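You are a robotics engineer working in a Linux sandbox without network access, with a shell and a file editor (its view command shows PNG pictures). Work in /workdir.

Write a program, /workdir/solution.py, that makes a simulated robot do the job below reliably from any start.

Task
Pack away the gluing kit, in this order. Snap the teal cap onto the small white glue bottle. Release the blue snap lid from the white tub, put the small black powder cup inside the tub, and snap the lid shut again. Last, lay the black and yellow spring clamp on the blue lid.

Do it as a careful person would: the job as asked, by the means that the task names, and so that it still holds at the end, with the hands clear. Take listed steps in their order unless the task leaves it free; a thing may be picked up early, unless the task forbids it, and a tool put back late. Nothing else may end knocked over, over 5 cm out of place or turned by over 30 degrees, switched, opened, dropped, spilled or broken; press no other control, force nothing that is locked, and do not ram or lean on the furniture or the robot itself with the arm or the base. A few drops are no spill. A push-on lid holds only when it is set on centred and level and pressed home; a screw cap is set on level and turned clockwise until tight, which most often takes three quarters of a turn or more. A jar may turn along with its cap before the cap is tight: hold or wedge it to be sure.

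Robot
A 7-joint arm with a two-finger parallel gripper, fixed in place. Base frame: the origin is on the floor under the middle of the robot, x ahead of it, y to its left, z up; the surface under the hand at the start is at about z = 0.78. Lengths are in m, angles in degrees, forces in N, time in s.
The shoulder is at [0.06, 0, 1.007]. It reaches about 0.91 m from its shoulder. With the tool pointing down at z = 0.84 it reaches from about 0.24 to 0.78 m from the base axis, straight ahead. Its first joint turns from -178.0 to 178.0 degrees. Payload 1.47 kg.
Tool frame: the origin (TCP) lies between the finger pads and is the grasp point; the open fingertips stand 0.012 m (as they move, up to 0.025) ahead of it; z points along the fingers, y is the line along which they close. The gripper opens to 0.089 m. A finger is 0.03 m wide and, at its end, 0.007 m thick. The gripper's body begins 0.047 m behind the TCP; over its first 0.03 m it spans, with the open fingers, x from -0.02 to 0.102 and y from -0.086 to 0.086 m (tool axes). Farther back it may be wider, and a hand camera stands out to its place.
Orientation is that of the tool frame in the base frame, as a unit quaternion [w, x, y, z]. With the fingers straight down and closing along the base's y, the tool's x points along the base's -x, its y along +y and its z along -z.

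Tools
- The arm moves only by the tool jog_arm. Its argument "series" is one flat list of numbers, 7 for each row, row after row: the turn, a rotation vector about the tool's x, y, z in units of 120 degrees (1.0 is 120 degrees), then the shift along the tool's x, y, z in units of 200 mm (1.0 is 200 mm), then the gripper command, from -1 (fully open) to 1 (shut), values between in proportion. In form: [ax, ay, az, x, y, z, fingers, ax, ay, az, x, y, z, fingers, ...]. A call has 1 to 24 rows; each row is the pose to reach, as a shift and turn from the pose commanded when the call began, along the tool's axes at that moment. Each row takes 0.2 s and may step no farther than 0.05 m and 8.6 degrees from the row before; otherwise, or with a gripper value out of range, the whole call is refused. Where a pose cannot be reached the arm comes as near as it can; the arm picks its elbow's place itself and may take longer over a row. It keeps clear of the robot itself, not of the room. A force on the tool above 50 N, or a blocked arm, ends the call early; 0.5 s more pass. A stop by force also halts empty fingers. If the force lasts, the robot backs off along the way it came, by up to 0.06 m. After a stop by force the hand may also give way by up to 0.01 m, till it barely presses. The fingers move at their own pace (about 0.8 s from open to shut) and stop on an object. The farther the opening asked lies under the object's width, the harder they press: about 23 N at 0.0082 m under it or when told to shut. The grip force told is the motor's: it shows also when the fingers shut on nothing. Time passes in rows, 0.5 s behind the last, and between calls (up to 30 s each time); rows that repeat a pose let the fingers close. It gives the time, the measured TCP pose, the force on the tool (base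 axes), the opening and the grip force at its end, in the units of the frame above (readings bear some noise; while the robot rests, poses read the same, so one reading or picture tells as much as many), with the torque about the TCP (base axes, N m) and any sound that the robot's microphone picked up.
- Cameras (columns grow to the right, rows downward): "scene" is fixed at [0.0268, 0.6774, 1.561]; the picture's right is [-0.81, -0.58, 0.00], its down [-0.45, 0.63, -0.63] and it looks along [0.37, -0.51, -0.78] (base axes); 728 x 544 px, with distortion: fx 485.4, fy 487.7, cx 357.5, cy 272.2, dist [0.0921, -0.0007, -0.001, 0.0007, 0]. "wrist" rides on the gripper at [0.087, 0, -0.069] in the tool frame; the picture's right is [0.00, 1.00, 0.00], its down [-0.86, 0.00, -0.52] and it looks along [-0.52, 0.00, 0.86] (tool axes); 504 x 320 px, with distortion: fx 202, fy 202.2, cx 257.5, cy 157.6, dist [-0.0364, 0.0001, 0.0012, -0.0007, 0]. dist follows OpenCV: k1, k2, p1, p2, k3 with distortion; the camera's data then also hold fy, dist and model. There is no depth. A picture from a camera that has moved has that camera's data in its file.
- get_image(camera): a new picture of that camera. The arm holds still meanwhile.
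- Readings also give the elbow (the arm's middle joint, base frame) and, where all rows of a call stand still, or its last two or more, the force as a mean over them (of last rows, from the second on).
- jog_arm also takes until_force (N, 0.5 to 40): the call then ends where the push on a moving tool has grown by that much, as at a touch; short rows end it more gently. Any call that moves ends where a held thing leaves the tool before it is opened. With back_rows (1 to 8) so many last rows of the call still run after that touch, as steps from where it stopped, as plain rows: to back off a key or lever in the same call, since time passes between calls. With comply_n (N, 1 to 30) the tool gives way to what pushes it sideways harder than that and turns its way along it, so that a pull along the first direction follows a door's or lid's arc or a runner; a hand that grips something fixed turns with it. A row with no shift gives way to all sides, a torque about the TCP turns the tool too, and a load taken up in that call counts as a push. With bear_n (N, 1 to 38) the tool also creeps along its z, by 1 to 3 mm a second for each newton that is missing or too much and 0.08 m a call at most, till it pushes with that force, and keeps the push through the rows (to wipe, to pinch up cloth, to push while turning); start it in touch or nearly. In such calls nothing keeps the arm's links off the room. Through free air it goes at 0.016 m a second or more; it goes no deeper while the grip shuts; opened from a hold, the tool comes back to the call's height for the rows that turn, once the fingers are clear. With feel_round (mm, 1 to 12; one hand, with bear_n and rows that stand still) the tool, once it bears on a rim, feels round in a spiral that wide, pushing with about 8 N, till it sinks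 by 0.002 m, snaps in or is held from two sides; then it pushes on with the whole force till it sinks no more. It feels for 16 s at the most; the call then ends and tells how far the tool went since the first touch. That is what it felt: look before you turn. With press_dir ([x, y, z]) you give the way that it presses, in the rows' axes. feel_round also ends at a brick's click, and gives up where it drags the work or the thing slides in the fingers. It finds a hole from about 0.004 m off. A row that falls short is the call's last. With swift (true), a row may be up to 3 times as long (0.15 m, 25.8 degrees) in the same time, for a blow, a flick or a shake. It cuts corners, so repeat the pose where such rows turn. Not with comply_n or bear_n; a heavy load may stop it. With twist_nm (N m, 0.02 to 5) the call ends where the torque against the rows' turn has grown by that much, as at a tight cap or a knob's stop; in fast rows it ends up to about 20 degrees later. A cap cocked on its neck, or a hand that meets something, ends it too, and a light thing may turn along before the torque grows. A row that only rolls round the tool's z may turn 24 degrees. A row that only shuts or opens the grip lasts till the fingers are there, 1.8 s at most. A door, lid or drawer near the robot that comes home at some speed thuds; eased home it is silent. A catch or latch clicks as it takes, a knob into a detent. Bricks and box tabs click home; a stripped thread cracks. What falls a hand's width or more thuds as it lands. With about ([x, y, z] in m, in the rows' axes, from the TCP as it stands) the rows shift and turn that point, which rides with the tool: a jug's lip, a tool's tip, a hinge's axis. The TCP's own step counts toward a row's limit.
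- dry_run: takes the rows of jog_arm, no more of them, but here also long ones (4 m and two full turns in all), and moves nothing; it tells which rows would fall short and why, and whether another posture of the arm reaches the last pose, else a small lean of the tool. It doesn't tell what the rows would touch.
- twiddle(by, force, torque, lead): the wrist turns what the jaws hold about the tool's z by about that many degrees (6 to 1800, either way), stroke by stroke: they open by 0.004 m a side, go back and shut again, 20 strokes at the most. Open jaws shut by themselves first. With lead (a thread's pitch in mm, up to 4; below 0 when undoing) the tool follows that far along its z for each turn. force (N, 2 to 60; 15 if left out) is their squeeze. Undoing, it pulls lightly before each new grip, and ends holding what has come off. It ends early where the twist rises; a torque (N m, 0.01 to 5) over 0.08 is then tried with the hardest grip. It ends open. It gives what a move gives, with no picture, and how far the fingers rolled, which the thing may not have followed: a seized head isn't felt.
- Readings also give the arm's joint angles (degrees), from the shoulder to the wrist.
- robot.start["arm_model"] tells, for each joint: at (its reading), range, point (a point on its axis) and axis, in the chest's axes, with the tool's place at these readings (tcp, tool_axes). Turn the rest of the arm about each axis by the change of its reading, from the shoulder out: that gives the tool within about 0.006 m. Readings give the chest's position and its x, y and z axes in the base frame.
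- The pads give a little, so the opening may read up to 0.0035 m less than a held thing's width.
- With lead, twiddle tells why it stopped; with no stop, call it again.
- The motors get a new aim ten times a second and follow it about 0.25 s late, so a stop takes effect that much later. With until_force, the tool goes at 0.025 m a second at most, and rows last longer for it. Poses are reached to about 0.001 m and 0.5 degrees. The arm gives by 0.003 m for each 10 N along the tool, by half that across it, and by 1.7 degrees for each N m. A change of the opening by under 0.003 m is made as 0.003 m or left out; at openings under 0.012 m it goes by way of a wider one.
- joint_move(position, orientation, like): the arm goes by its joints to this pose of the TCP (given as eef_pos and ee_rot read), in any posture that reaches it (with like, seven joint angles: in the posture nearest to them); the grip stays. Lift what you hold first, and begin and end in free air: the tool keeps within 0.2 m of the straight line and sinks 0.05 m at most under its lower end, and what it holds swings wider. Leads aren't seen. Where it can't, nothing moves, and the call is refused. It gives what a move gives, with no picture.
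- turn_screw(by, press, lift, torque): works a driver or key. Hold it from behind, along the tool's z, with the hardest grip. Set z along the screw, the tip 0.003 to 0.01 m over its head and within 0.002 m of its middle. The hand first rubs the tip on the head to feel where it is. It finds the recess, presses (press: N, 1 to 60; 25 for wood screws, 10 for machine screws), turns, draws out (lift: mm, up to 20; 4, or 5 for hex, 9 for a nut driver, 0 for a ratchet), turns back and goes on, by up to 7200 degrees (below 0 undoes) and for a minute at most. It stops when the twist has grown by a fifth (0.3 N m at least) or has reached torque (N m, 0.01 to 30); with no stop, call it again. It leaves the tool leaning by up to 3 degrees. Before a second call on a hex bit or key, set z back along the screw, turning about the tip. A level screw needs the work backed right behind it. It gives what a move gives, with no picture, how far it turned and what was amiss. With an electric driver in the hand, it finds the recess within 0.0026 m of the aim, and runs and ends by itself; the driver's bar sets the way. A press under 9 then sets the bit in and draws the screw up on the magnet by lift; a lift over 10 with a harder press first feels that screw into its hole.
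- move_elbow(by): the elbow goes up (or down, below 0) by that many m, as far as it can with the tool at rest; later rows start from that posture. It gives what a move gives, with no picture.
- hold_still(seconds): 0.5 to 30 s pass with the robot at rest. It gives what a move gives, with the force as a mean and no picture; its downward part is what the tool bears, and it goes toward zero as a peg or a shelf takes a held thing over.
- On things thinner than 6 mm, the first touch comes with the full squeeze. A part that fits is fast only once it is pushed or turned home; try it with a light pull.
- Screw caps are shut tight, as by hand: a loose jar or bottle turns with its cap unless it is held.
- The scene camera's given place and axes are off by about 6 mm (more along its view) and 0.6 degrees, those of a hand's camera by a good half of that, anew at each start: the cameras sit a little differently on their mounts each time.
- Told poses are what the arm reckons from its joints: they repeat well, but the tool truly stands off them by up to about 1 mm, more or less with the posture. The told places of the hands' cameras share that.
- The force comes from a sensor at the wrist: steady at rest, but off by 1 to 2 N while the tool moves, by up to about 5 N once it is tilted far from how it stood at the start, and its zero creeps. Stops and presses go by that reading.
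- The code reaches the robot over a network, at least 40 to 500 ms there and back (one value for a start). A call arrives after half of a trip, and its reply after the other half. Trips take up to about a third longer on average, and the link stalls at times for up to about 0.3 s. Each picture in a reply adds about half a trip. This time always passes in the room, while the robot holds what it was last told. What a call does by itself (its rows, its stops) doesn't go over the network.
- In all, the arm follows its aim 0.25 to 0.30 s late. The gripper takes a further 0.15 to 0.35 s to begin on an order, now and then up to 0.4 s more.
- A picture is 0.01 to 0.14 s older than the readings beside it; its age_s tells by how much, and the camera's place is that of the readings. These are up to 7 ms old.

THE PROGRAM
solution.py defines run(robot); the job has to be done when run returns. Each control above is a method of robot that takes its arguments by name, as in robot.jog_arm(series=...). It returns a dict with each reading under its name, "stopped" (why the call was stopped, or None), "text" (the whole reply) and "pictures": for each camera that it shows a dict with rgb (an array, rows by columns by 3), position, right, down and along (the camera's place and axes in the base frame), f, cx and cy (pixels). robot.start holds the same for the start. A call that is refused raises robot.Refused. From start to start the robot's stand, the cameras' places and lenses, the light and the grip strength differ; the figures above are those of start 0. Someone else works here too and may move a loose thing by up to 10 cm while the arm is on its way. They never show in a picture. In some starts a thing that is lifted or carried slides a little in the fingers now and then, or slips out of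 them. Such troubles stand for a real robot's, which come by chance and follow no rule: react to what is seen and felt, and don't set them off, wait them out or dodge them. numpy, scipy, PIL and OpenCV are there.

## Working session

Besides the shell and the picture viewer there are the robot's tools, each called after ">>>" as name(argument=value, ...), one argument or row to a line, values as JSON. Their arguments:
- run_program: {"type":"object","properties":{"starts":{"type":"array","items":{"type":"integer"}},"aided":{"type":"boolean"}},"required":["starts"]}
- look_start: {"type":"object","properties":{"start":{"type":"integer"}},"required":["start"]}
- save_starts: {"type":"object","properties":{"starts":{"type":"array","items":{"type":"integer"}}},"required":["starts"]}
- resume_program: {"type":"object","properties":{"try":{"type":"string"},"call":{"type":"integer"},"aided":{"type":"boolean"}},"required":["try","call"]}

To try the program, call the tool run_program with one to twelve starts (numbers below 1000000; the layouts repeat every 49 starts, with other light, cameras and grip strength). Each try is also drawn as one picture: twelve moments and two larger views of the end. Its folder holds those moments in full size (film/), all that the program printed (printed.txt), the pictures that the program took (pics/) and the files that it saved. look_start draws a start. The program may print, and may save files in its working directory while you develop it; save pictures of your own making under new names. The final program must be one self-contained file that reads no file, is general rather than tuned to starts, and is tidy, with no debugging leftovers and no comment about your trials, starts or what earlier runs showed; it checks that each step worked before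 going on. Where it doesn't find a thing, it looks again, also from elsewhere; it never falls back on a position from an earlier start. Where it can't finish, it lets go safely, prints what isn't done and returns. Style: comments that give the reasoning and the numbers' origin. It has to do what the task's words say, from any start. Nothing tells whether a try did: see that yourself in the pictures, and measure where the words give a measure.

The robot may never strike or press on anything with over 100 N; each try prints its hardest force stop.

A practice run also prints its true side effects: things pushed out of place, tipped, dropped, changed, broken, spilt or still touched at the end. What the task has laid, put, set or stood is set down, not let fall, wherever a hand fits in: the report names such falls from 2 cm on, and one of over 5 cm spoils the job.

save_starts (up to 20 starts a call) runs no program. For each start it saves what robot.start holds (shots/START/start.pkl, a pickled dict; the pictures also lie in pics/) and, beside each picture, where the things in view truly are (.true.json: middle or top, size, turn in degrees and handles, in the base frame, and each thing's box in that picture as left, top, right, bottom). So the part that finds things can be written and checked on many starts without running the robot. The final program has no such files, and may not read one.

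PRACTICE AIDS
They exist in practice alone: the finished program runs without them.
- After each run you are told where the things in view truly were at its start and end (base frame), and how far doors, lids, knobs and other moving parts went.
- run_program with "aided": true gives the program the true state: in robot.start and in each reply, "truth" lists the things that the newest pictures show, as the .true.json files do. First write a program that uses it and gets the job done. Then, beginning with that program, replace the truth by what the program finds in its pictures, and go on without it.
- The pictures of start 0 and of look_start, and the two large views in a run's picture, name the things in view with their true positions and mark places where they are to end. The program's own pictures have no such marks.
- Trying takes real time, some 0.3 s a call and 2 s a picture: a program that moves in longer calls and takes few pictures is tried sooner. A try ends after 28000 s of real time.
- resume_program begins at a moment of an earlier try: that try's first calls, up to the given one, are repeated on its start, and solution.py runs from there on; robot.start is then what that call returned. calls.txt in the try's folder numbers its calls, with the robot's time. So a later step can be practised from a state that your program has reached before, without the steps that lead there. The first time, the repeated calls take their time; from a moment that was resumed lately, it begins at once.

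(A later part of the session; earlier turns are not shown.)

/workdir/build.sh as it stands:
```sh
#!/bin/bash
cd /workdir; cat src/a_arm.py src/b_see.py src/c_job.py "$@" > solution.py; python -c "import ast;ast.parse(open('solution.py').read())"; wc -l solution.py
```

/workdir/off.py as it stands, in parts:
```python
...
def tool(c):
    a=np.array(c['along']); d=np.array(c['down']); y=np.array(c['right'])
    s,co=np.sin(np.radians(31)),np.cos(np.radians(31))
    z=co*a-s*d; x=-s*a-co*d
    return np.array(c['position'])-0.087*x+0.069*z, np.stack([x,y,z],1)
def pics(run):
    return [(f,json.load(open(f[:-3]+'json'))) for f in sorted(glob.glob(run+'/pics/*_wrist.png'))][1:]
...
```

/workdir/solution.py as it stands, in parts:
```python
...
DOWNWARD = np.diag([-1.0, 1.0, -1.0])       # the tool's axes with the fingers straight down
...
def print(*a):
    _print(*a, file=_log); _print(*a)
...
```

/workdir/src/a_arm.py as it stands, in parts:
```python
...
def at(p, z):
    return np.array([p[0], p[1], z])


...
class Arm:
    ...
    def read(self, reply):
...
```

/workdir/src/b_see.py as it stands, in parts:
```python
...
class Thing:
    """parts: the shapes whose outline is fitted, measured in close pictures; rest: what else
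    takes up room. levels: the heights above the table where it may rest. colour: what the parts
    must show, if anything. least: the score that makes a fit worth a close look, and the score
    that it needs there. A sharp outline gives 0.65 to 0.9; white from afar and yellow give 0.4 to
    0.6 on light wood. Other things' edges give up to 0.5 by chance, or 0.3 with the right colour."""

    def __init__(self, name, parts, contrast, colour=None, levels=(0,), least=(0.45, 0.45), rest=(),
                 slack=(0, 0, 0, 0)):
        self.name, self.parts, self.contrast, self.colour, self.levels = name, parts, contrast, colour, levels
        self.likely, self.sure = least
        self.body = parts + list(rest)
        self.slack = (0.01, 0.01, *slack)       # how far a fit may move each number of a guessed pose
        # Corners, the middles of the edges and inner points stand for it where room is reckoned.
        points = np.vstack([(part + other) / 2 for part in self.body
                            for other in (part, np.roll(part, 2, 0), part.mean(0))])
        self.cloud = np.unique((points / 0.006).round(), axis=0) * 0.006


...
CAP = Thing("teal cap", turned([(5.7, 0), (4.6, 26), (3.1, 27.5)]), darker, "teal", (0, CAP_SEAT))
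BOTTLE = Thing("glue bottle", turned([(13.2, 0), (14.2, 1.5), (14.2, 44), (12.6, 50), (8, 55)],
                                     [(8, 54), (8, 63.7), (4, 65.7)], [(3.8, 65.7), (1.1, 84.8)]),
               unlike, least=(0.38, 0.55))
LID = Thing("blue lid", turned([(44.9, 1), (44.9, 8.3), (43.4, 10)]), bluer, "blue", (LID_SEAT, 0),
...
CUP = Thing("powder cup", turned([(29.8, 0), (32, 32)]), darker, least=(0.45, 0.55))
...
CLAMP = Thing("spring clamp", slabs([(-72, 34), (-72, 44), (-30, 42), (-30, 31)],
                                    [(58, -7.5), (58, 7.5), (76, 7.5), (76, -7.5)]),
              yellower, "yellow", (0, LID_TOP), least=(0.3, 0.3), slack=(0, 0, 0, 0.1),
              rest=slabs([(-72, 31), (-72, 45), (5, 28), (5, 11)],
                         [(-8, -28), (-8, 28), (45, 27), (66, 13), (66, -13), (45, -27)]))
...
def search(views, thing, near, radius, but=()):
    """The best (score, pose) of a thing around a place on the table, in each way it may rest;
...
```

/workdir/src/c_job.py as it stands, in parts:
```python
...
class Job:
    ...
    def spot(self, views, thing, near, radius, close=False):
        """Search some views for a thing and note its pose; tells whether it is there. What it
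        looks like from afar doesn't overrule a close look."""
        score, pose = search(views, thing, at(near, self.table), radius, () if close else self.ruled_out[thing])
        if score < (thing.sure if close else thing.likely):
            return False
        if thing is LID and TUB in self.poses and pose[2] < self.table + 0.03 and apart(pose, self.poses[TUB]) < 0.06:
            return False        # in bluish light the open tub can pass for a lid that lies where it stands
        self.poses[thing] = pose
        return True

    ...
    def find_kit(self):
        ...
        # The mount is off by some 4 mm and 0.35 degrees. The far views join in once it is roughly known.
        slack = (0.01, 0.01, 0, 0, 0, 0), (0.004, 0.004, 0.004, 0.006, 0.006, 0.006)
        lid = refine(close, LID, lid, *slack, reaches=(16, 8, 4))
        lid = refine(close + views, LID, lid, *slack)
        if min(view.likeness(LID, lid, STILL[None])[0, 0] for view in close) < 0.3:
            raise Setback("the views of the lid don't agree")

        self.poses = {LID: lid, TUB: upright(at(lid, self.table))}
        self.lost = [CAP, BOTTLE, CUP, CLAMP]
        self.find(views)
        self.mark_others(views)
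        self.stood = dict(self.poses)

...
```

```bash
cd /workdir && python - <<'E'
def sub(f,a,b):
    s=open(f).read(); assert s.count(a)==1,(f,a,s.count(a)); open(f,'w').write(s.replace(a,b))
def anyf(a,b):
    fs=[f for f in ('src/a_arm.py','src/b_see.py','src/c_job.py') if a in open(f).read()]; assert len(fs)==1,(a,fs); sub(fs[0],a,b)
anyf('''        score, pose = search(views, thing, at(near, self.table), radius, () if close else self.ruled_out[thing])
''','''        but = [] if close else list(self.ruled_out[thing])
        if thing is BOTTLE and CUP in self.poses:
            but.append(self.poses[CUP])         # from above, the heap of white powder looks much the same
        score, pose = search(views, thing, at(near, self.table), radius, but)
''')
anyf("least=(0.38, 0.55))","least=(0.38, 0.57))")
anyf("self.lost = [CAP, BOTTLE, CUP, CLAMP]","self.lost = [CAP, CUP, CLAMP, BOTTLE]")
anyf("A sharp outline gives 0.65 to 0.9;","A sharp outline gives 0.6 to 0.9;")
E
./build.sh; awk 'length>120' solution.py; python -m pyflakes solution.py 2>/dev/null; grep -n "def spot" -A75 solution.py; sed -n 308,326p solution.py
```

```text
1314 solution.py
411:    def spots(self, colour, count):
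412-        """The middles of the largest patches of a colour."""
413-        _, _, stats, middles = cv2.connectedComponentsWithStats(np.uint8(self.colour[colour] * self.open > 0.5))
414-        areas = stats[1:, cv2.CC_STAT_AREA]
415-        return middles[1:][[i for i in np.argsort(-areas)[:count] if areas[i] > 12]]
416-
417-    def outline(self, parts, pose, count):
418-        """Evenly spread points on a thing's outline and halfway in from them (both in its own
419-        frame), and the outline's outward normals in the picture."""
420-        rims = []
421-        for part in parts:
422-            pixels = self.project(posed(part, pose))
423-            corners = cv2.convexHull(pixels.astype(np.float32), returnPoints=False)[:, 0]
424-            sides = np.roll(pixels[corners], -1, 0) - pixels[corners]
425-            lengths = np.linalg.norm(sides, axis=1) + 1e-9
426-            normals = sides[:, ::-1] * [1, -1] / lengths[:, None]
427-            rims.append((part[corners], lengths, normals, (pixels[corners] * normals).sum(1)))
428-        spacing = sum(rim[1].sum() for rim in rims) / count
429-        found = []
430-        for part, rim in zip(parts, rims):
431-            corners, lengths, normals, _ = rim
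432-            ends = np.cumsum(lengths)
433-            way = np.arange(0, ends[-1], spacing)
434-            side = np.searchsorted(ends, way)
435-            share = ((ends[side] - way) / lengths[side])[:, None]
436-            points = corners[side] * share + np.roll(corners, -1, 0)[side] * (1 - share)
437-            outside = np.ones(len(points), bool)
438-            for other in rims:
439-                if other is not rim:
440-                    outside &= (self.project(posed(points, pose)) @ other[2].T - other[3]).max(1) > 0.5
441-            found.append(np.hstack([points, (points + part.mean(0)) / 2, normals[side]])[outside])
442-        return np.hsplit(np.vstack(found), [3, 6])
443-
444-    def likeness(self, thing, pose, shifts):
445-        """For each shift of the pose: the share of the outline that has an edge along it, the
446-        share of the inside that has the thing's colour, and the share that is in sight."""
447-        if np.any(np.abs(self.project(pose[:3]) - self.middle) > self.middle + 60):
448-            return np.zeros((3, len(shifts)))
449-        points, inner, normals = self.outline(thing.parts, pose, 60)
450-        pixels = self.project(posed(points, pose) + shifts[:, None])
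451-        seen = sample(self.open, pixels)
452-        doubled = np.stack([normals[:, 0] ** 2 - normals[:, 1] ** 2, 2 * normals[:, 0] * normals[:, 1]], 1)
453-        edged = (sample(self.edge, pixels) * doubled).sum(2)
454-        tinted = 1
455-        if thing.colour:
456-            tinted = sample(self.colour[thing.colour], self.project(posed(inner, pose) + shifts[:, None]))
457-        return np.array([edged * seen, tinted * seen, seen]).mean(2)
458-
459-    def confirms(self, thing, pose, steady):
460-        """Whether a thing's outline is there, and fits no better anywhere within 20 mm. Colour
461-        is left out, since glare may take it from one side. Of a thing that was twice found at one
462-        place less is asked: a shadow's edge may fit better, or what is held may cover it."""
463-        shifts = np.mgrid[-13:14, -13:14, :1].reshape(3, -1).T * 0.0015
464-        edged, _, seen = self.likeness(thing, pose, np.vstack([STILL, shifts]))
465-        fit = edged / (seen + 0.15)
466-        if seen[0] < 0.1:
467-            return steady
468-        return edged[0] > 0.25 * seen[0] and (steady or fit[0] > 0.75 * fit.max())
469-
470-    def edges(self, thing, pose, reach):
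471-        """Outline points, their normals, and the edges found within reach (pixels) of them."""
472-        points, _, normals = self.outline(thing.parts, pose, 90)
473-        pixels = self.project(posed(points, pose))
474-        steps = np.arange(-reach - 1, reach + 1.1, 0.5)
475-        lines = pixels[:, None] + steps[:, None] * normals[:, None]
476-        colours = sample(self.rgb, lines)
477-        slope = thing.contrast(colours[:, :-2] - colours[:, 2:]) * (sample(self.open, lines[:, 1:-1]) > 0.5)
478-        before, peak, after = slope[:, :-2], slope[:, 1:-1], slope[:, 2:]
479-        strength = np.where((peak >= before) & (peak > after) & (before * after > 0) & (peak > 3), peak, 0)
480-        if thing.colour:        # with its colour on the outer side too, it is only where a shaded flank begins
481-            strength *= sample(self.colour[thing.colour], lines[:, 2:-2] + 2 * normals[:, None]) < 0.7
482-        # A faint edge close by beats a strong one farther off. A parabola gives the exact place.
483-        best = np.arange(len(points)), np.argmax(np.sqrt(strength) * np.exp(-0.5 * (steps[2:-2] / reach) ** 2), 1)
484-        bend = np.maximum((2 * peak - before - after)[best], 1e-3)
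485-        offset = steps[best[1] + 2] + 0.25 * (after - before)[best] / bend
486-        good = (strength[best] > 0) & (sample(self.open, pixels[None])[0] > 0.5)
--
726:    def spot(self, views, thing, near, radius, close=False):
727-        """Search some views for a thing and note its pose; tells whether it is there. What it
728-        looks like from afar doesn't overrule a close look."""
729-        but = [] if close else list(self.ruled_out[thing])
730-        if thing is BOTTLE and CUP in self.poses:
731-            but.append(self.poses[CUP])         # from above, the heap of white powder looks much the same
732-        score, pose = search(views, thing, at(near, self.table), radius, but)
733-        if score < (thing.sure if close else thing.likely):
734-            return False
735-        if thing is LID and TUB in self.poses and pose[2] < self.table + 0.03 and apart(pose, self.poses[TUB]) < 0.06:
736-            return False        # in bluish light the open tub can pass for a lid that lies where it stands
737-        self.poses[thing] = pose
738-        return True
739-
740-    def find(self, views=None):
741-        """Search for the lost things around the middle of the work, then to both sides of it."""
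742-        for aside in (0, 70, -70):
743-            if self.lost:
744-                with suppress(Setback, self.robot.Refused):     # a side that can't be reached is left out
745-                    views = views if views and not aside else self.survey(aside)
746-                    near = at(SHOULDER, 0) + heading(self.middle + aside) * 0.47
747-                    self.lost = [thing for thing in self.lost if not self.spot(views, thing, near, 0.5)]
748-        if self.lost:
749-            self.ruled_out.clear()                              # with no other place left, those get another look
750-            raise Setback(f"the {self.lost[0].name} is nowhere to be seen within reach")
751-
752-    def mark_others(self, views):
753-        marks = relief(views, self.table)
754-        self.marks = marks[cKDTree(self.kit_points()[:, :2]).query(marks[:, :2])[0] > 0.015]
755-
756-    def look_round(self):
757-        """Take stock of the table anew, since something may have been moved into the way."""
758-        views = self.survey()
759-        for thing, pose in list(self.poses.items()):
760-            if scores(views, thing, pose)[0] < thing.likely:
761-                self.spot(views, thing, pose, 0.13)
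762-        self.mark_others(views)
763-        self.find(views)
764-
765-    def locate(self, thing):
766-        """Measure a thing's pose in two close views. If it isn't near where it was (others move
767-        things by up to 0.1 m), look from higher up and from other sides. With something in the
768-        hand, the views lie farther apart to see past it."""
769-        height, ahead, aside = (0.135, 0, 0.08) if self.held else (LOOK_HEIGHT, 0.04, 0.04)
770-        expected = self.poses[thing]
771-        for rise, turn in ((0, 0), (0.1, 0), (0.1, 110), (0.1, -110), (0, 60)):
772-            for _ in range(3):
773-                last = at(self.poses[thing], self.table)
774-                yaw = azimuth(last) + 180 + turn
775-                views = self.views[thing] = []
776-                for side in sorted((-aside, aside), key=lambda side: side * heading(yaw + 90) @ (last - self.arm.p)):
777-                    place = last + UP * (height + rise) + heading(yaw) * ahead + heading(yaw + 90) * side
778-                    with suppress(Short if turn else ()):       # from other sides, as near as the arm gets will do
779-                        self.travel(drawn_in(place), yaw, 0)
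780-                    views.append(self.look())
781-                if not self.spot(views, thing, last, 0.13 + rise, close=not rise):
782-                    break
783-                if apart(self.poses[thing], last) < 0.025 and not rise:
784-                    self.ruled_out[thing].clear()
785-                    return
786-                rise = 0
787-        self.ruled_out[thing].append(expected)
788-        self.lost.append(thing)
789-        raise Setback(f"the {thing.name} is not where it was")
790-
791-    def cap_on_head(self):
792-        """A cap that fell may stand on its head, with nearly the same outline. Against the table
793-        around it, its dark hollow then reads about 0.15 in green, where its top would read 0.75."""
794-        def green(view, radius):
795-            ring = np.array([heading(turn) * radius + UP * 0.0275 for turn in range(0, 360, 20)])
796-            return np.median(sample(view.rgb[..., 1], view.project(self.poses[CAP][:3] + ring)))
797-
798-        self.locate(CAP)
799-        if self.raised(CAP) or tilt_of(self.poses[CAP]) > 60:
800-            return False
801-        return np.mean([green(view, 0.0015) / green(view, 0.02) for view in self.views[CAP]]) < 0.4


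class Thing:
    """parts: the shapes whose outline is fitted, measured in close pictures; rest: what else
    takes up room. levels: the heights above the table where it may rest. colour: what the parts
    must show, if anything. least: the score that makes a fit worth a close look, and the score
    that it needs there. A sharp outline gives 0.6 to 0.9; white from afar and yellow give 0.4 to
    0.6 on light wood. Other things' edges give up to 0.5 by chance, or 0.3 with the right colour."""

    def __init__(self, name, parts, contrast, colour=None, levels=(0,), least=(0.45, 0.45), rest=(),
                 slack=(0, 0, 0, 0)):
        self.name, self.parts, self.contrast, self.colour, self.levels = name, parts, contrast, colour, levels
        self.likely, self.sure = least
        self.body = parts + list(rest)
        self.slack = (0.01, 0.01, *slack)       # how far a fit may move each number of a guessed pose
        # Corners, the middles of the edges and inner points stand for it where room is reckoned.
        points = np.vstack([(part + other) / 2 for part in self.body
                            for other in (part, np.roll(part, 2, 0), part.mean(0))])
        self.cloud = np.unique((points / 0.006).round(), axis=0) * 0.006
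```

>>> run_program(
  starts=[146,147,148,149,150,151,102334,196418,317811,514229,725760,832040],
)

```text
start 146: the program ran to its end; ended at 464 s after 262 calls; force stops 0; side effects: none; picture: runs/103_start146/film.png
truly, at the start (base frame, m): instant glue bottle middle [0.679, 0.099, 0.823], turned -45.0 degrees; soda tub middle [0.438, 0.226, 0.815], turned -45.0 degrees; small powder cup middle [0.544, 0.333, 0.796], turned -45.0 degrees; spring clamp middle [0.285, 0.495, 0.792], turned -45.0 degrees; tub lid middle [0.438, 0.226, 0.848], turned -45.0 degrees; glue cap middle [0.608, 0.029, 0.794], turned -45.0 degrees
truly, at the end (base frame, m): instant glue bottle middle [0.679, 0.099, 0.823], turned -45.0 degrees; soda tub middle [0.433, 0.228, 0.815], turned -44.0 degrees; spring clamp middle [0.441, 0.207, 0.865], turned -157.0 degrees; tub lid middle [0.433, 0.228, 0.848], turned 158.0 degrees; glue cap middle [0.679, 0.099, 0.86], turned -42.0 degrees; pipe lamp body middle [0.494, 0.508, 0.836], turned -69.0 degrees; teaspoon middle [0.774, 0.188, 0.787], turned 37.0 degrees
truly, parts that move: kitchen scale tare button slides from 0 (shut) to 2 (open) mm: -0 at the start, -0 to -0 on the way, -0 at the end
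The gluing kit is packed away.

start 147: the program ran to its end; ended at 728 s after 462 calls; force stops 0; side effects: glue/cap on the floor; picture: runs/103_start147/film.png
truly, at the start (base frame, m): instant glue bottle middle [0.714, 0.135, 0.823], turned -45.0 degrees; soda tub middle [0.474, 0.262, 0.815], turned -45.0 degrees; small powder cup middle [0.58, 0.368, 0.796], turned -45.0 degrees; spring clamp middle [0.32, 0.531, 0.792], turned -45.0 degrees; tub lid middle [0.474, 0.262, 0.848], turned -45.0 degrees; glue cap middle [0.643, 0.064, 0.794], turned -45.0 degrees
truly, at the end (base frame, m): instant glue bottle middle [0.714, 0.135, 0.823], turned -45.0 degrees; soda tub middle [0.474, 0.262, 0.815], turned -45.0 degrees; small powder cup middle [0.58, 0.368, 0.796], turned -45.0 degrees; spring clamp middle [0.32, 0.531, 0.792], turned -45.0 degrees; tub lid middle [0.474, 0.262, 0.848], turned -45.0 degrees
Setback: the held thing slipped out of the fingers
Setback: the held thing slipped out of the fingers
Setback: the teal cap is not where it was
Setback: the teal cap is nowhere to be seen within reach
Setback: the teal cap is nowhere to be seen within reach
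Setback: the teal cap is nowhere to be seen within reach
Setback: the teal cap is nowhere to be seen within reach
Setback: the teal cap is nowhere to be seen within reach
Setback: the teal cap is nowhere to be seen within reach
Setback: the teal cap is nowhere to be seen within reach
Setback: the teal cap is nowhere to be seen within reach
Setback: the teal cap is nowhere to be seen within reach
Not done: snap the cap onto the bottle; release the lid and take it off; put the powder cup into the tub; snap the lid shut; lay the clamp on the lid

start 148: the program ran to its end; ended at 416 s after 260 calls; force stops 0; side effects: none; picture: runs/103_start148/film.png
truly, at the start (base frame, m): instant glue bottle middle [0.679, 0.028, 0.823], turned -45.0 degrees; soda tub middle [0.438, 0.156, 0.815], turned -45.0 degrees; small powder cup middle [0.544, 0.262, 0.796], turned -45.0 degrees; spring clamp middle [0.285, 0.425, 0.792], turned -45.0 degrees; tub lid middle [0.438, 0.156, 0.848], turned -45.0 degrees; glue cap middle [0.608, -0.042, 0.794], turned -45.0 degrees
truly, at the end (base frame, m): instant glue bottle middle [0.68, 0.028, 0.823], turned -45.0 degrees; soda tub middle [0.433, 0.155, 0.815], turned -46.0 degrees; spring clamp middle [0.44, 0.136, 0.865], turned -157.0 degrees; tub lid middle [0.433, 0.155, 0.848], turned -70.0 degrees; glue cap middle [0.68, 0.028, 0.86], turned -45.0 degrees; pipe lamp body middle [0.494, 0.437, 0.836], turned -69.0 degrees
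truly, parts that move: kitchen scale tare button slides from 0 (shut) to 2 (open) mm: -0 at the start, -0 to -0 on the way, -0 at the end
The gluing kit is packed away.

start 149: the program ran to its end; ended at 782 s after 407 calls; force stops 0; side effects: none; picture: runs/103_start149/film.png
truly, at the start (base frame, m): instant glue bottle middle [0.643, 0.064, 0.823], turned -45.0 degrees; soda tub middle [0.403, 0.191, 0.815], turned -45.0 degrees; small powder cup middle [0.509, 0.297, 0.796], turned -45.0 degrees; spring clamp middle [0.25, 0.46, 0.792], turned -45.0 degrees; tub lid middle [0.403, 0.191, 0.848], turned -45.0 degrees; glue cap middle [0.573, -0.007, 0.794], turned -45.0 degrees
truly, at the end (base frame, m): instant glue bottle middle [0.644, 0.063, 0.823], turned -46.0 degrees; soda tub middle [0.404, 0.186, 0.815], turned -45.0 degrees; spring clamp middle [0.417, 0.168, 0.865], turned -146.0 degrees; tub lid middle [0.404, 0.186, 0.848], turned 55.0 degrees; pipe lamp body middle [0.458, 0.473, 0.836], turned -69.0 degrees; glue cap middle [0.644, 0.063, 0.86], turned -45.0 degrees
Setback: the held thing slipped out of the fingers
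Setback: the lid doesn't sit deep enough in the jaws
The gluing kit is packed away.

start 150: the program ran to its end; ended at 399 s after 255 calls; force stops 0; side effects: none; picture: runs/103_start150/film.png
truly, at the start (base frame, m): instant glue bottle middle [0.643, 0.135, 0.823], turned -45.0 degrees; soda tub middle [0.403, 0.262, 0.815], turned -45.0 degrees; small powder cup middle [0.509, 0.368, 0.796], turned -45.0 degrees; spring clamp middle [0.25, 0.531, 0.792], turned -45.0 degrees; tub lid middle [0.403, 0.262, 0.848], turned -45.0 degrees; glue cap middle [0.573, 0.064, 0.794], turned -45.0 degrees
truly, at the end (base frame, m): instant glue bottle middle [0.644, 0.135, 0.823], turned -45.0 degrees; soda tub middle [0.401, 0.266, 0.815], turned -44.0 degrees; spring clamp middle [0.417, 0.251, 0.865], turned -135.0 degrees; tub lid middle [0.401, 0.266, 0.848], turned -18.0 degrees; pipe lamp body middle [0.458, 0.543, 0.836], turned -69.0 degrees; glue cap middle [0.644, 0.135, 0.86], turned -23.0 degrees
truly, parts that move: test lamp switch turns from -12 (shut) to 12 (open) degrees: -12 at the start, -12 to -12 on the way, -12 at the end
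The gluing kit is packed away.

start 151: the program ran to its end; ended at 485 s after 286 calls; force stops 0; side effects: none; picture: runs/103_start151/film.png
truly, at the start (base frame, m): instant glue bottle middle [0.679, 0.099, 0.823], turned -45.0 degrees; soda tub middle [0.438, 0.226, 0.815], turned -45.0 degrees; small powder cup middle [0.544, 0.333, 0.796], turned -45.0 degrees; spring clamp middle [0.285, 0.495, 0.792], turned -45.0 degrees; tub lid middle [0.438, 0.226, 0.848], turned -45.0 degrees; marked pipe middle [0.276, 0.672, 0.848], turned -45.0 degrees; pipe cradle middle [0.276, 0.672, 0.798], turned -45.0 degrees; pipe lamp body middle [0.494, 0.508, 0.836], turned -69.0 degrees
truly, at the end (base frame, m): instant glue bottle middle [0.679, 0.099, 0.823], turned -45.0 degrees; soda tub middle [0.432, 0.226, 0.815], turned -45.0 degrees; spring clamp middle [0.425, 0.246, 0.865], turned 23.0 degrees; tub lid middle [0.432, 0.226, 0.848], turned -90.0 degrees; pipe lamp body middle [0.494, 0.508, 0.836], turned -69.0 degrees; glue cap middle [0.679, 0.099, 0.86], turned -15.0 degrees
truly, parts that move: test lamp switch turns from -12 (shut) to 12 (open) degrees: -12 at the start, -12 to -12 on the way, -12 at the end
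The gluing kit is packed away.

start 102334: the program ran to its end; ended at 434 s after 276 calls; force stops 0; side effects: none; picture: runs/103_start102334/film.png
truly, at the start (base frame, m): instant glue bottle middle [0.643, 0.064, 0.823], turned -45.0 degrees; soda tub middle [0.403, 0.191, 0.815], turned -45.0 degrees; small powder cup middle [0.509, 0.297, 0.796], turned -45.0 degrees; spring clamp middle [0.25, 0.46, 0.792], turned -45.0 degrees; tub lid middle [0.403, 0.191, 0.848], turned -45.0 degrees; pipe lamp body middle [0.458, 0.473, 0.836], turned -69.0 degrees
truly, at the end (base frame, m): instant glue bottle middle [0.643, 0.063, 0.823], turned -45.0 degrees; soda tub middle [0.394, 0.189, 0.815], turned -45.0 degrees; spring clamp middle [0.409, 0.173, 0.865], turned -147.0 degrees; tub lid middle [0.394, 0.189, 0.848], turned -39.0 degrees; pipe lamp body middle [0.458, 0.473, 0.836], turned -69.0 degrees; glue cap middle [0.643, 0.063, 0.86], turned -45.0 degrees
truly, parts that move: test lamp switch turns from -12 (shut) to 12 (open) degrees: -12 at the start, -12 to -12 on the way, -12 at the end
Setback: the lid doesn't sit deep enough in the jaws
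The gluing kit is packed away.

start 196418: the program ran to its end; ended at 417 s after 279 calls; force stops 0; side effects: none; picture: runs/103_start196418/film.png
truly, at the start (base frame, m): instant glue bottle middle [0.643, 0.064, 0.823], turned -45.0 degrees; soda tub middle [0.403, 0.191, 0.815], turned -45.0 degrees; small powder cup middle [0.509, 0.297, 0.796], turned -45.0 degrees; spring clamp middle [0.25, 0.46, 0.792], turned -45.0 degrees; tub lid middle [0.403, 0.191, 0.848], turned -45.0 degrees; glue cap middle [0.573, -0.007, 0.794], turned -45.0 degrees
truly, at the end (base frame, m): instant glue bottle middle [0.644, 0.064, 0.823], turned -45.0 degrees; soda tub middle [0.399, 0.19, 0.815], turned -44.0 degrees; spring clamp middle [0.423, 0.19, 0.865], turned -112.0 degrees; tub lid middle [0.399, 0.19, 0.848], turned -112.0 degrees; pipe lamp body middle [0.458, 0.473, 0.836], turned -69.0 degrees; glue cap middle [0.644, 0.064, 0.86], turned -45.0 degrees
Setback: the held thing slipped out of the fingers
The gluing kit is packed away.

start 317811: the program ran to its end; ended at 363 s after 255 calls; force stops 0; side effects: none; picture: runs/103_start317811/film.png
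truly, at the start (base frame, m): instant glue bottle middle [0.679, 0.099, 0.823], turned -45.0 degrees; soda tub middle [0.438, 0.226, 0.815], turned -45.0 degrees; small powder cup middle [0.544, 0.333, 0.796], turned -45.0 degrees; spring clamp middle [0.285, 0.495, 0.792], turned -45.0 degrees; tub lid middle [0.438, 0.226, 0.848], turned -45.0 degrees; pipe lamp body middle [0.494, 0.508, 0.836], turned -69.0 degrees; marked pipe middle [0.276, 0.672, 0.848], turned -45.0 degrees; pipe cradle middle [0.276, 0.672, 0.798], turned -45.0 degrees
truly, at the end (base frame, m): instant glue bottle middle [0.678, 0.099, 0.823], turned -45.0 degrees; soda tub middle [0.435, 0.227, 0.815], turned -44.0 degrees; spring clamp middle [0.443, 0.208, 0.865], turned -157.0 degrees; tub lid middle [0.435, 0.227, 0.848], turned -64.0 degrees; glue cap middle [0.678, 0.099, 0.86], turned -40.0 degrees; pipe lamp body middle [0.494, 0.508, 0.836], turned -69.0 degrees; teaspoon middle [0.774, 0.188, 0.787], turned 37.0 degrees
truly, parts that move: test lamp switch turns from -12 (shut) to 12 (open) degrees: -12 at the start, -12 to -12 on the way, -12 at the end
The gluing kit is packed away.

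start 514229: the program ran to its end; ended at 375 s after 253 calls; force stops 0; side effects: none; picture: runs/103_start514229/film.png
truly, at the start (base frame, m): instant glue bottle middle [0.643, 0.135, 0.823], turned -45.0 degrees; soda tub middle [0.403, 0.262, 0.815], turned -45.0 degrees; small powder cup middle [0.509, 0.368, 0.796], turned -45.0 degrees; spring clamp middle [0.25, 0.531, 0.792], turned -45.0 degrees; tub lid middle [0.403, 0.262, 0.848], turned -45.0 degrees; glue cap middle [0.573, 0.064, 0.794], turned -45.0 degrees
truly, at the end (base frame, m): instant glue bottle middle [0.644, 0.134, 0.823], turned -45.0 degrees; soda tub middle [0.398, 0.262, 0.815], turned -44.0 degrees; spring clamp middle [0.414, 0.246, 0.865], turned -135.0 degrees; tub lid middle [0.398, 0.262, 0.848], turned -64.0 degrees; pipe lamp body middle [0.458, 0.543, 0.836], turned -69.0 degrees
truly, parts that move: kitchen scale tare button slides from 0 (shut) to 2 (open) mm: -0 at the start, -0 to -0 on the way, -0 at the end; test lamp switch turns from -12 (shut) to 12 (open) degrees: -12 at the start, -12 to -12 on the way, -12 at the end
The gluing kit is packed away.

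start 725760: the program ran to its end; ended at 379 s after 260 calls; force stops 0; side effects: none; picture: runs/103_start725760/film.png
truly, at the start (base frame, m): instant glue bottle middle [0.679, 0.029, 0.823], turned -45.0 degrees; soda tub middle [0.438, 0.156, 0.815], turned -45.0 degrees; small powder cup middle [0.544, 0.262, 0.796], turned -45.0 degrees; spring clamp middle [0.285, 0.425, 0.792], turned -45.0 degrees; tub lid middle [0.438, 0.156, 0.848], turned -45.0 degrees; glue cap middle [0.608, -0.042, 0.794], turned -45.0 degrees
truly, at the end (base frame, m): instant glue bottle middle [0.68, 0.027, 0.823], turned -45.0 degrees; soda tub middle [0.434, 0.153, 0.815], turned -45.0 degrees; spring clamp middle [0.444, 0.134, 0.865], turned -157.0 degrees; tub lid middle [0.434, 0.153, 0.848], turned -66.0 degrees; glue cap middle [0.68, 0.027, 0.86], turned -45.0 degrees; pipe lamp body middle [0.494, 0.437, 0.836], turned -69.0 degrees
truly, parts that move: kitchen scale tare button slides from 0 (shut) to 2 (open) mm: -0 at the start, -0 to -0 on the way, -0 at the end
The gluing kit is packed away.

start 832040: the program ran to its end; ended at 393 s after 257 calls; force stops 0; side effects: none; picture: runs/103_start832040/film.png
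truly, at the start (base frame, m): instant glue bottle middle [0.714, 0.135, 0.823], turned -45.0 degrees; soda tub middle [0.474, 0.262, 0.815], turned -45.0 degrees; small powder cup middle [0.58, 0.368, 0.796], turned -45.0 degrees; spring clamp middle [0.32, 0.531, 0.792], turned -45.0 degrees; tub lid middle [0.474, 0.262, 0.848], turned -45.0 degrees; pipe lamp body middle [0.529, 0.543, 0.836], turned -69.0 degrees
truly, at the end (base frame, m): instant glue bottle middle [0.715, 0.134, 0.823], turned -45.0 degrees; soda tub middle [0.468, 0.261, 0.815], turned -44.0 degrees; spring clamp middle [0.476, 0.24, 0.865], turned -157.0 degrees; tub lid middle [0.468, 0.261, 0.848], turned -89.0 degrees; glue cap middle [0.715, 0.134, 0.86], turned -23.0 degrees; pipe lamp body middle [0.529, 0.543, 0.836], turned -69.0 degrees; teaspoon middle [0.81, 0.223, 0.787], turned 37.0 degrees
truly, parts that move: test lamp switch turns from -12 (shut) to 12 (open) degrees: -12 at the start, -12 to -12 on the way, -12 at the end
The gluing kit is packed away.
```

```bash
cd /workdir && cp solution.py solution_103.py && rm -rf src_bak_103 && cp -r src src_bak_103
```

```text
(no output)
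```

```bash
cd /workdir && cmp solution.py solution_103.py && cat > trace.py <<'E'
import sys
from off import *
for f,c in pics(sys.argv[1])[int(sys.argv[2]):int(sys.argv[3])]:
    p,R=tool(c); back,roll,yaw=Rotation.from_matrix(R@DOWNWARD).as_euler('yxz',degrees=True)
    print(f[-13:-10],np.round(p,3),'yaw %.0f pitch %.0f'%(yaw%360,-back))
E
python trace.py runs/103_start147 12 60; sed -n 40,150p runs/103_start147/calls.txt | tr '\n' ';' | sed 's/ s jog_arm/ J/g; s/ s get_image/ I/g; s/ s dry_run/ D/g; s/ s joint_move/ JM/g'
```

```text
052 [0.432 0.227 0.91 ] yaw 252 pitch 0
055 [0.5   0.214 0.961] yaw 332 pitch 0
059 [0.668 0.166 0.942] yaw 192 pitch 0
061 [0.684 0.088 0.942] yaw 191 pitch 0
063 [0.599 0.101 0.942] yaw 187 pitch 0
066 [0.608 0.021 0.941] yaw 186 pitch 0
071 [0.643 0.065 0.856] yaw 180 pitch -0
080 [0.609 0.021 0.94 ] yaw 186 pitch 0
083 [0.599 0.1   0.941] yaw 187 pitch 0
085 [0.683 0.088 0.941] yaw 192 pitch 0
087 [0.667 0.166 0.941] yaw 192 pitch 0
089 [0.588 0.104 0.94 ] yaw 187 pitch 0
092 [0.598 0.024 0.942] yaw 187 pitch -0
097 [0.636 0.051 0.843] yaw 98 pitch 0
104 [0.637 0.052 0.916] yaw 98 pitch 0
111 [0.204 0.416 1.08 ] yaw 251 pitch -31
113 [0.327 0.422 1.08 ] yaw 238 pitch -31
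115 [0.371 0.31  1.08 ] yaw 225 pitch -31
117 [0.486 0.263 1.081] yaw 212 pitch -31
120 [0.475 0.142 1.08 ] yaw 199 pitch -31
122 [0.557 0.051 1.081] yaw 186 pitch -31
124 [ 0.496 -0.055  1.08 ] yaw 173 pitch -31
129 [0.582 0.007 0.941] yaw 185 pitch 0
131 [0.576 0.086 0.94 ] yaw 185 pitch -0
135 [0.576 0.085 1.04 ] yaw 185 pitch 0
137 [0.582 0.006 1.041] yaw 185 pitch 0
140 [ 0.6   -0.004  1.042] yaw 295 pitch 0
142 [0.672 0.03  1.041] yaw 295 pitch -0
146 [0.668 0.078 1.041] yaw 75 pitch 0
148 [0.59  0.099 1.041] yaw 75 pitch 0
153 [0.565 0.029 0.941] yaw 245 pitch 0
155 [ 0.638 -0.004  0.941] yaw 245 pitch 0
159 [0.204 0.415 1.08 ] yaw 251 pitch -31
162 [0.327 0.423 1.08 ] yaw 238 pitch -31
164 [0.371 0.309 1.08 ] yaw 225 pitch -31
166 [0.484 0.263 1.081] yaw 212 pitch -31
168 [0.475 0.142 1.08 ] yaw 199 pitch -31
170 [0.557 0.05  1.081] yaw 186 pitch -31
172 [ 0.496 -0.055  1.081] yaw 173 pitch -31
183 [ 0.159 -0.43   1.08 ] yaw 103 pitch -31
185 [ 0.278 -0.449  1.082] yaw 116 pitch -31
187 [ 0.335 -0.342  1.08 ] yaw 129 pitch -31
189 [ 0.453 -0.309  1.081] yaw 142 pitch -31
191 [ 0.457 -0.187  1.08 ] yaw 155 pitch -31
194 [ 0.548 -0.105  1.081] yaw 168 pitch -31
196 [0.499 0.006 1.08 ] yaw 181 pitch -31
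200 [0.205 0.415 1.081] yaw 251 pitch -31
203 [0.327 0.424 1.08 ] yaw 238 pitch -31
40 70.9 J;41 71.0 I;42 72.2 J;43 75.2 J;44 75.3 I;45 92.0 J;46 93.5 J;47 93.6 I;48 95.1 J;49 95.2 I;50 97.0 J;51 97.0 I;52 98.3 J;53 98.4 I;54 99.3 D;55 100.5 J;56 104.7 J;57 104.8 I;58 105.9 J;59 108.7 J;60 110.1 J;61 111.3 J;62 112.9 J;63 114.5 J;64 115.7 J;65 115.8 I;66 117.2 J;67 117.4 I;68 119.6 J;69 119.7 I;70 121.3 J;71 121.4 I;72 123.3 J;73 123.4 I;74 124.8 J;75 124.9 I;76 125.9 D;77 129.1 J;78 133.8 J;79 133.9 I;80 134.9 J;81 137.8 J;82 139.2 J;83 140.4 J;84 142.8 J;85 142.9 I;86 144.0 J;87 147.2 J;88 149.0 J;89 151.4 JM;90 154.0 J;91 154.0 I;92 155.8 J;93 155.9 I;94 157.6 J;95 157.7 I;96 159.3 J;97 159.4 I;98 161.1 J;99 161.1 I;100 162.8 J;101 162.8 I;102 164.5 J;103 164.6 I;104 169.2 J;105 175.6 J;106 176.7 J;107 176.7 I;108 178.1 J;109 178.2 I;110 180.4 J;111 181.4 J;112 181.5 I;113 182.8 J;114 182.8 I;115 187.7 J;116 187.8 I;117 189.1 J;118 189.3 I;119 195.3 J;120 197.7 J;121 197.8 I;122 199.2 J;123 199.3 I;124 205.5 J;125 206.5 J;126 211.3 J;127 211.4 I;128 212.6 J;129 212.7 I;130 215.2 J;131 218.2 JM;132 220.8 J;133 220.9 I;134 222.7 J;135 222.8 I;136 224.4 J;137 224.5 I;138 226.2 J;139 226.2 I;140 227.9 J;141 227.9 I;142 229.6 J;143 229.7 I;144 231.3 J;145 231.4 I;146 238.6 J;147 241.0 JM;148 246.6 J;149 250.0 JM;150 253.0 JM;
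```

View /workdir/runs/103_start147/film.png

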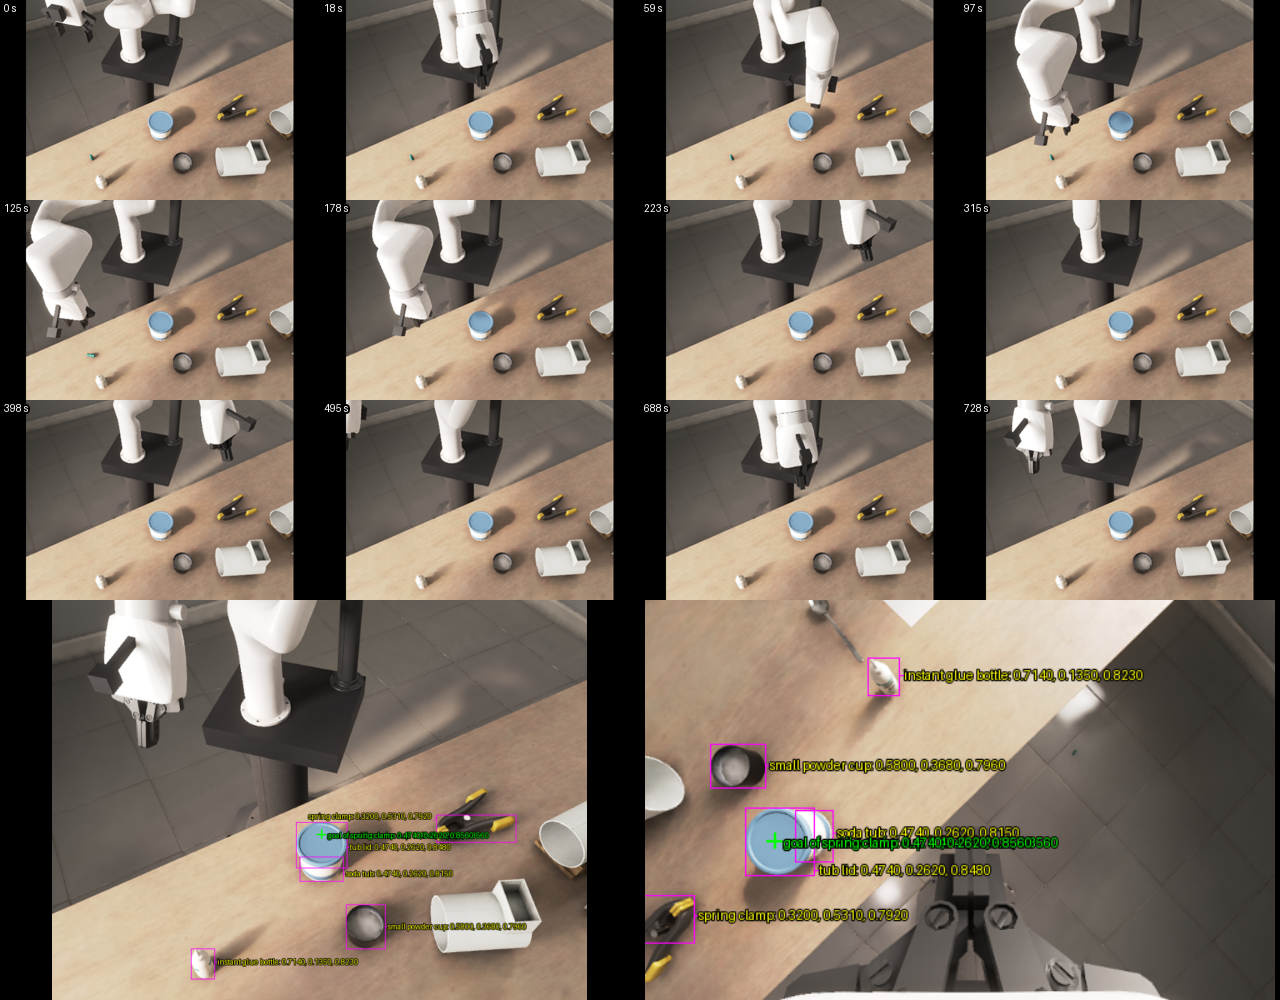

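```bash
cd /workdir && cat cupshots.py && ls runs | grep '^103' && diff solution.py solution_103.py && echo same
```

```text
import sys, glob, json, cv2, numpy as np
# per run: the last look from above in which the tub's mouth is open (dark, not blue)
tubs=[(0.403,0.262),(0.438,0.226),(0.474,0.262),(0.438,0.156),(0.403,0.191)]
tiles=[]
for d in sorted(glob.glob('runs/%s_start*' % sys.argv[1])):
    fs=sorted(glob.glob(d+'/pics/*_wrist.png'))
    def cam(f): return json.load(open(f[:-3]+'json'))
    c=cam(fs[-1]); c2=cam(fs[-2])
    mid=(np.array(c['position'])+np.array(c2['position']))/2
    a=np.array(c['along'])[:2]; tub=mid[:2]+a/np.linalg.norm(a)*0.047
    best=None
    for f in fs[:-2]:
        c=cam(f)
        if abs(c['position'][2]-1.009)>0.004: continue
        l=np.array([c['right'],c['down'],c['along']])@(np.array([*tub,0.82])-c['position'])
        u,v=int(c['cx']+c['f']*l[0]/l[2]),int(c['cy']+c['f']*l[1]/l[2])
        if np.hypot(*(tub-c['position'][:2]))>0.08 or not(60<u<444 and 20<v<260): continue
        im=cv2.imread(f); p=im[v-12:v+12,u-12:u+12].reshape(-1,3).mean(0)
        if p[0]<p[2]*1.25+5:
            im=cv2.copyMakeBorder(im,80,80,80,80,cv2.BORDER_CONSTANT); best=(f,im[v:v+160,u:u+160])
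    t=cv2.resize(best[1],(300,300)) if best else np.zeros((300,300,3),np.uint8)
    cv2.putText(t,d.split('_start')[1]+' '+(best[0][-13:-10] if best else ''),(4,18),0,0.6,(0,255,255),2); tiles.append(t)
while len(tiles)%4: tiles.append(tiles[0]*0)
cv2.imwrite('/tmp/cups.png',np.vstack([np.hstack(tiles[i:i+4]) for i in range(0,len(tiles),4)]))
103_start102334
103_start146
103_start147
103_start148
103_start149
103_start150
103_start151
103_start196418
103_start317811
103_start514229
103_start725760
103_start832040
same
```

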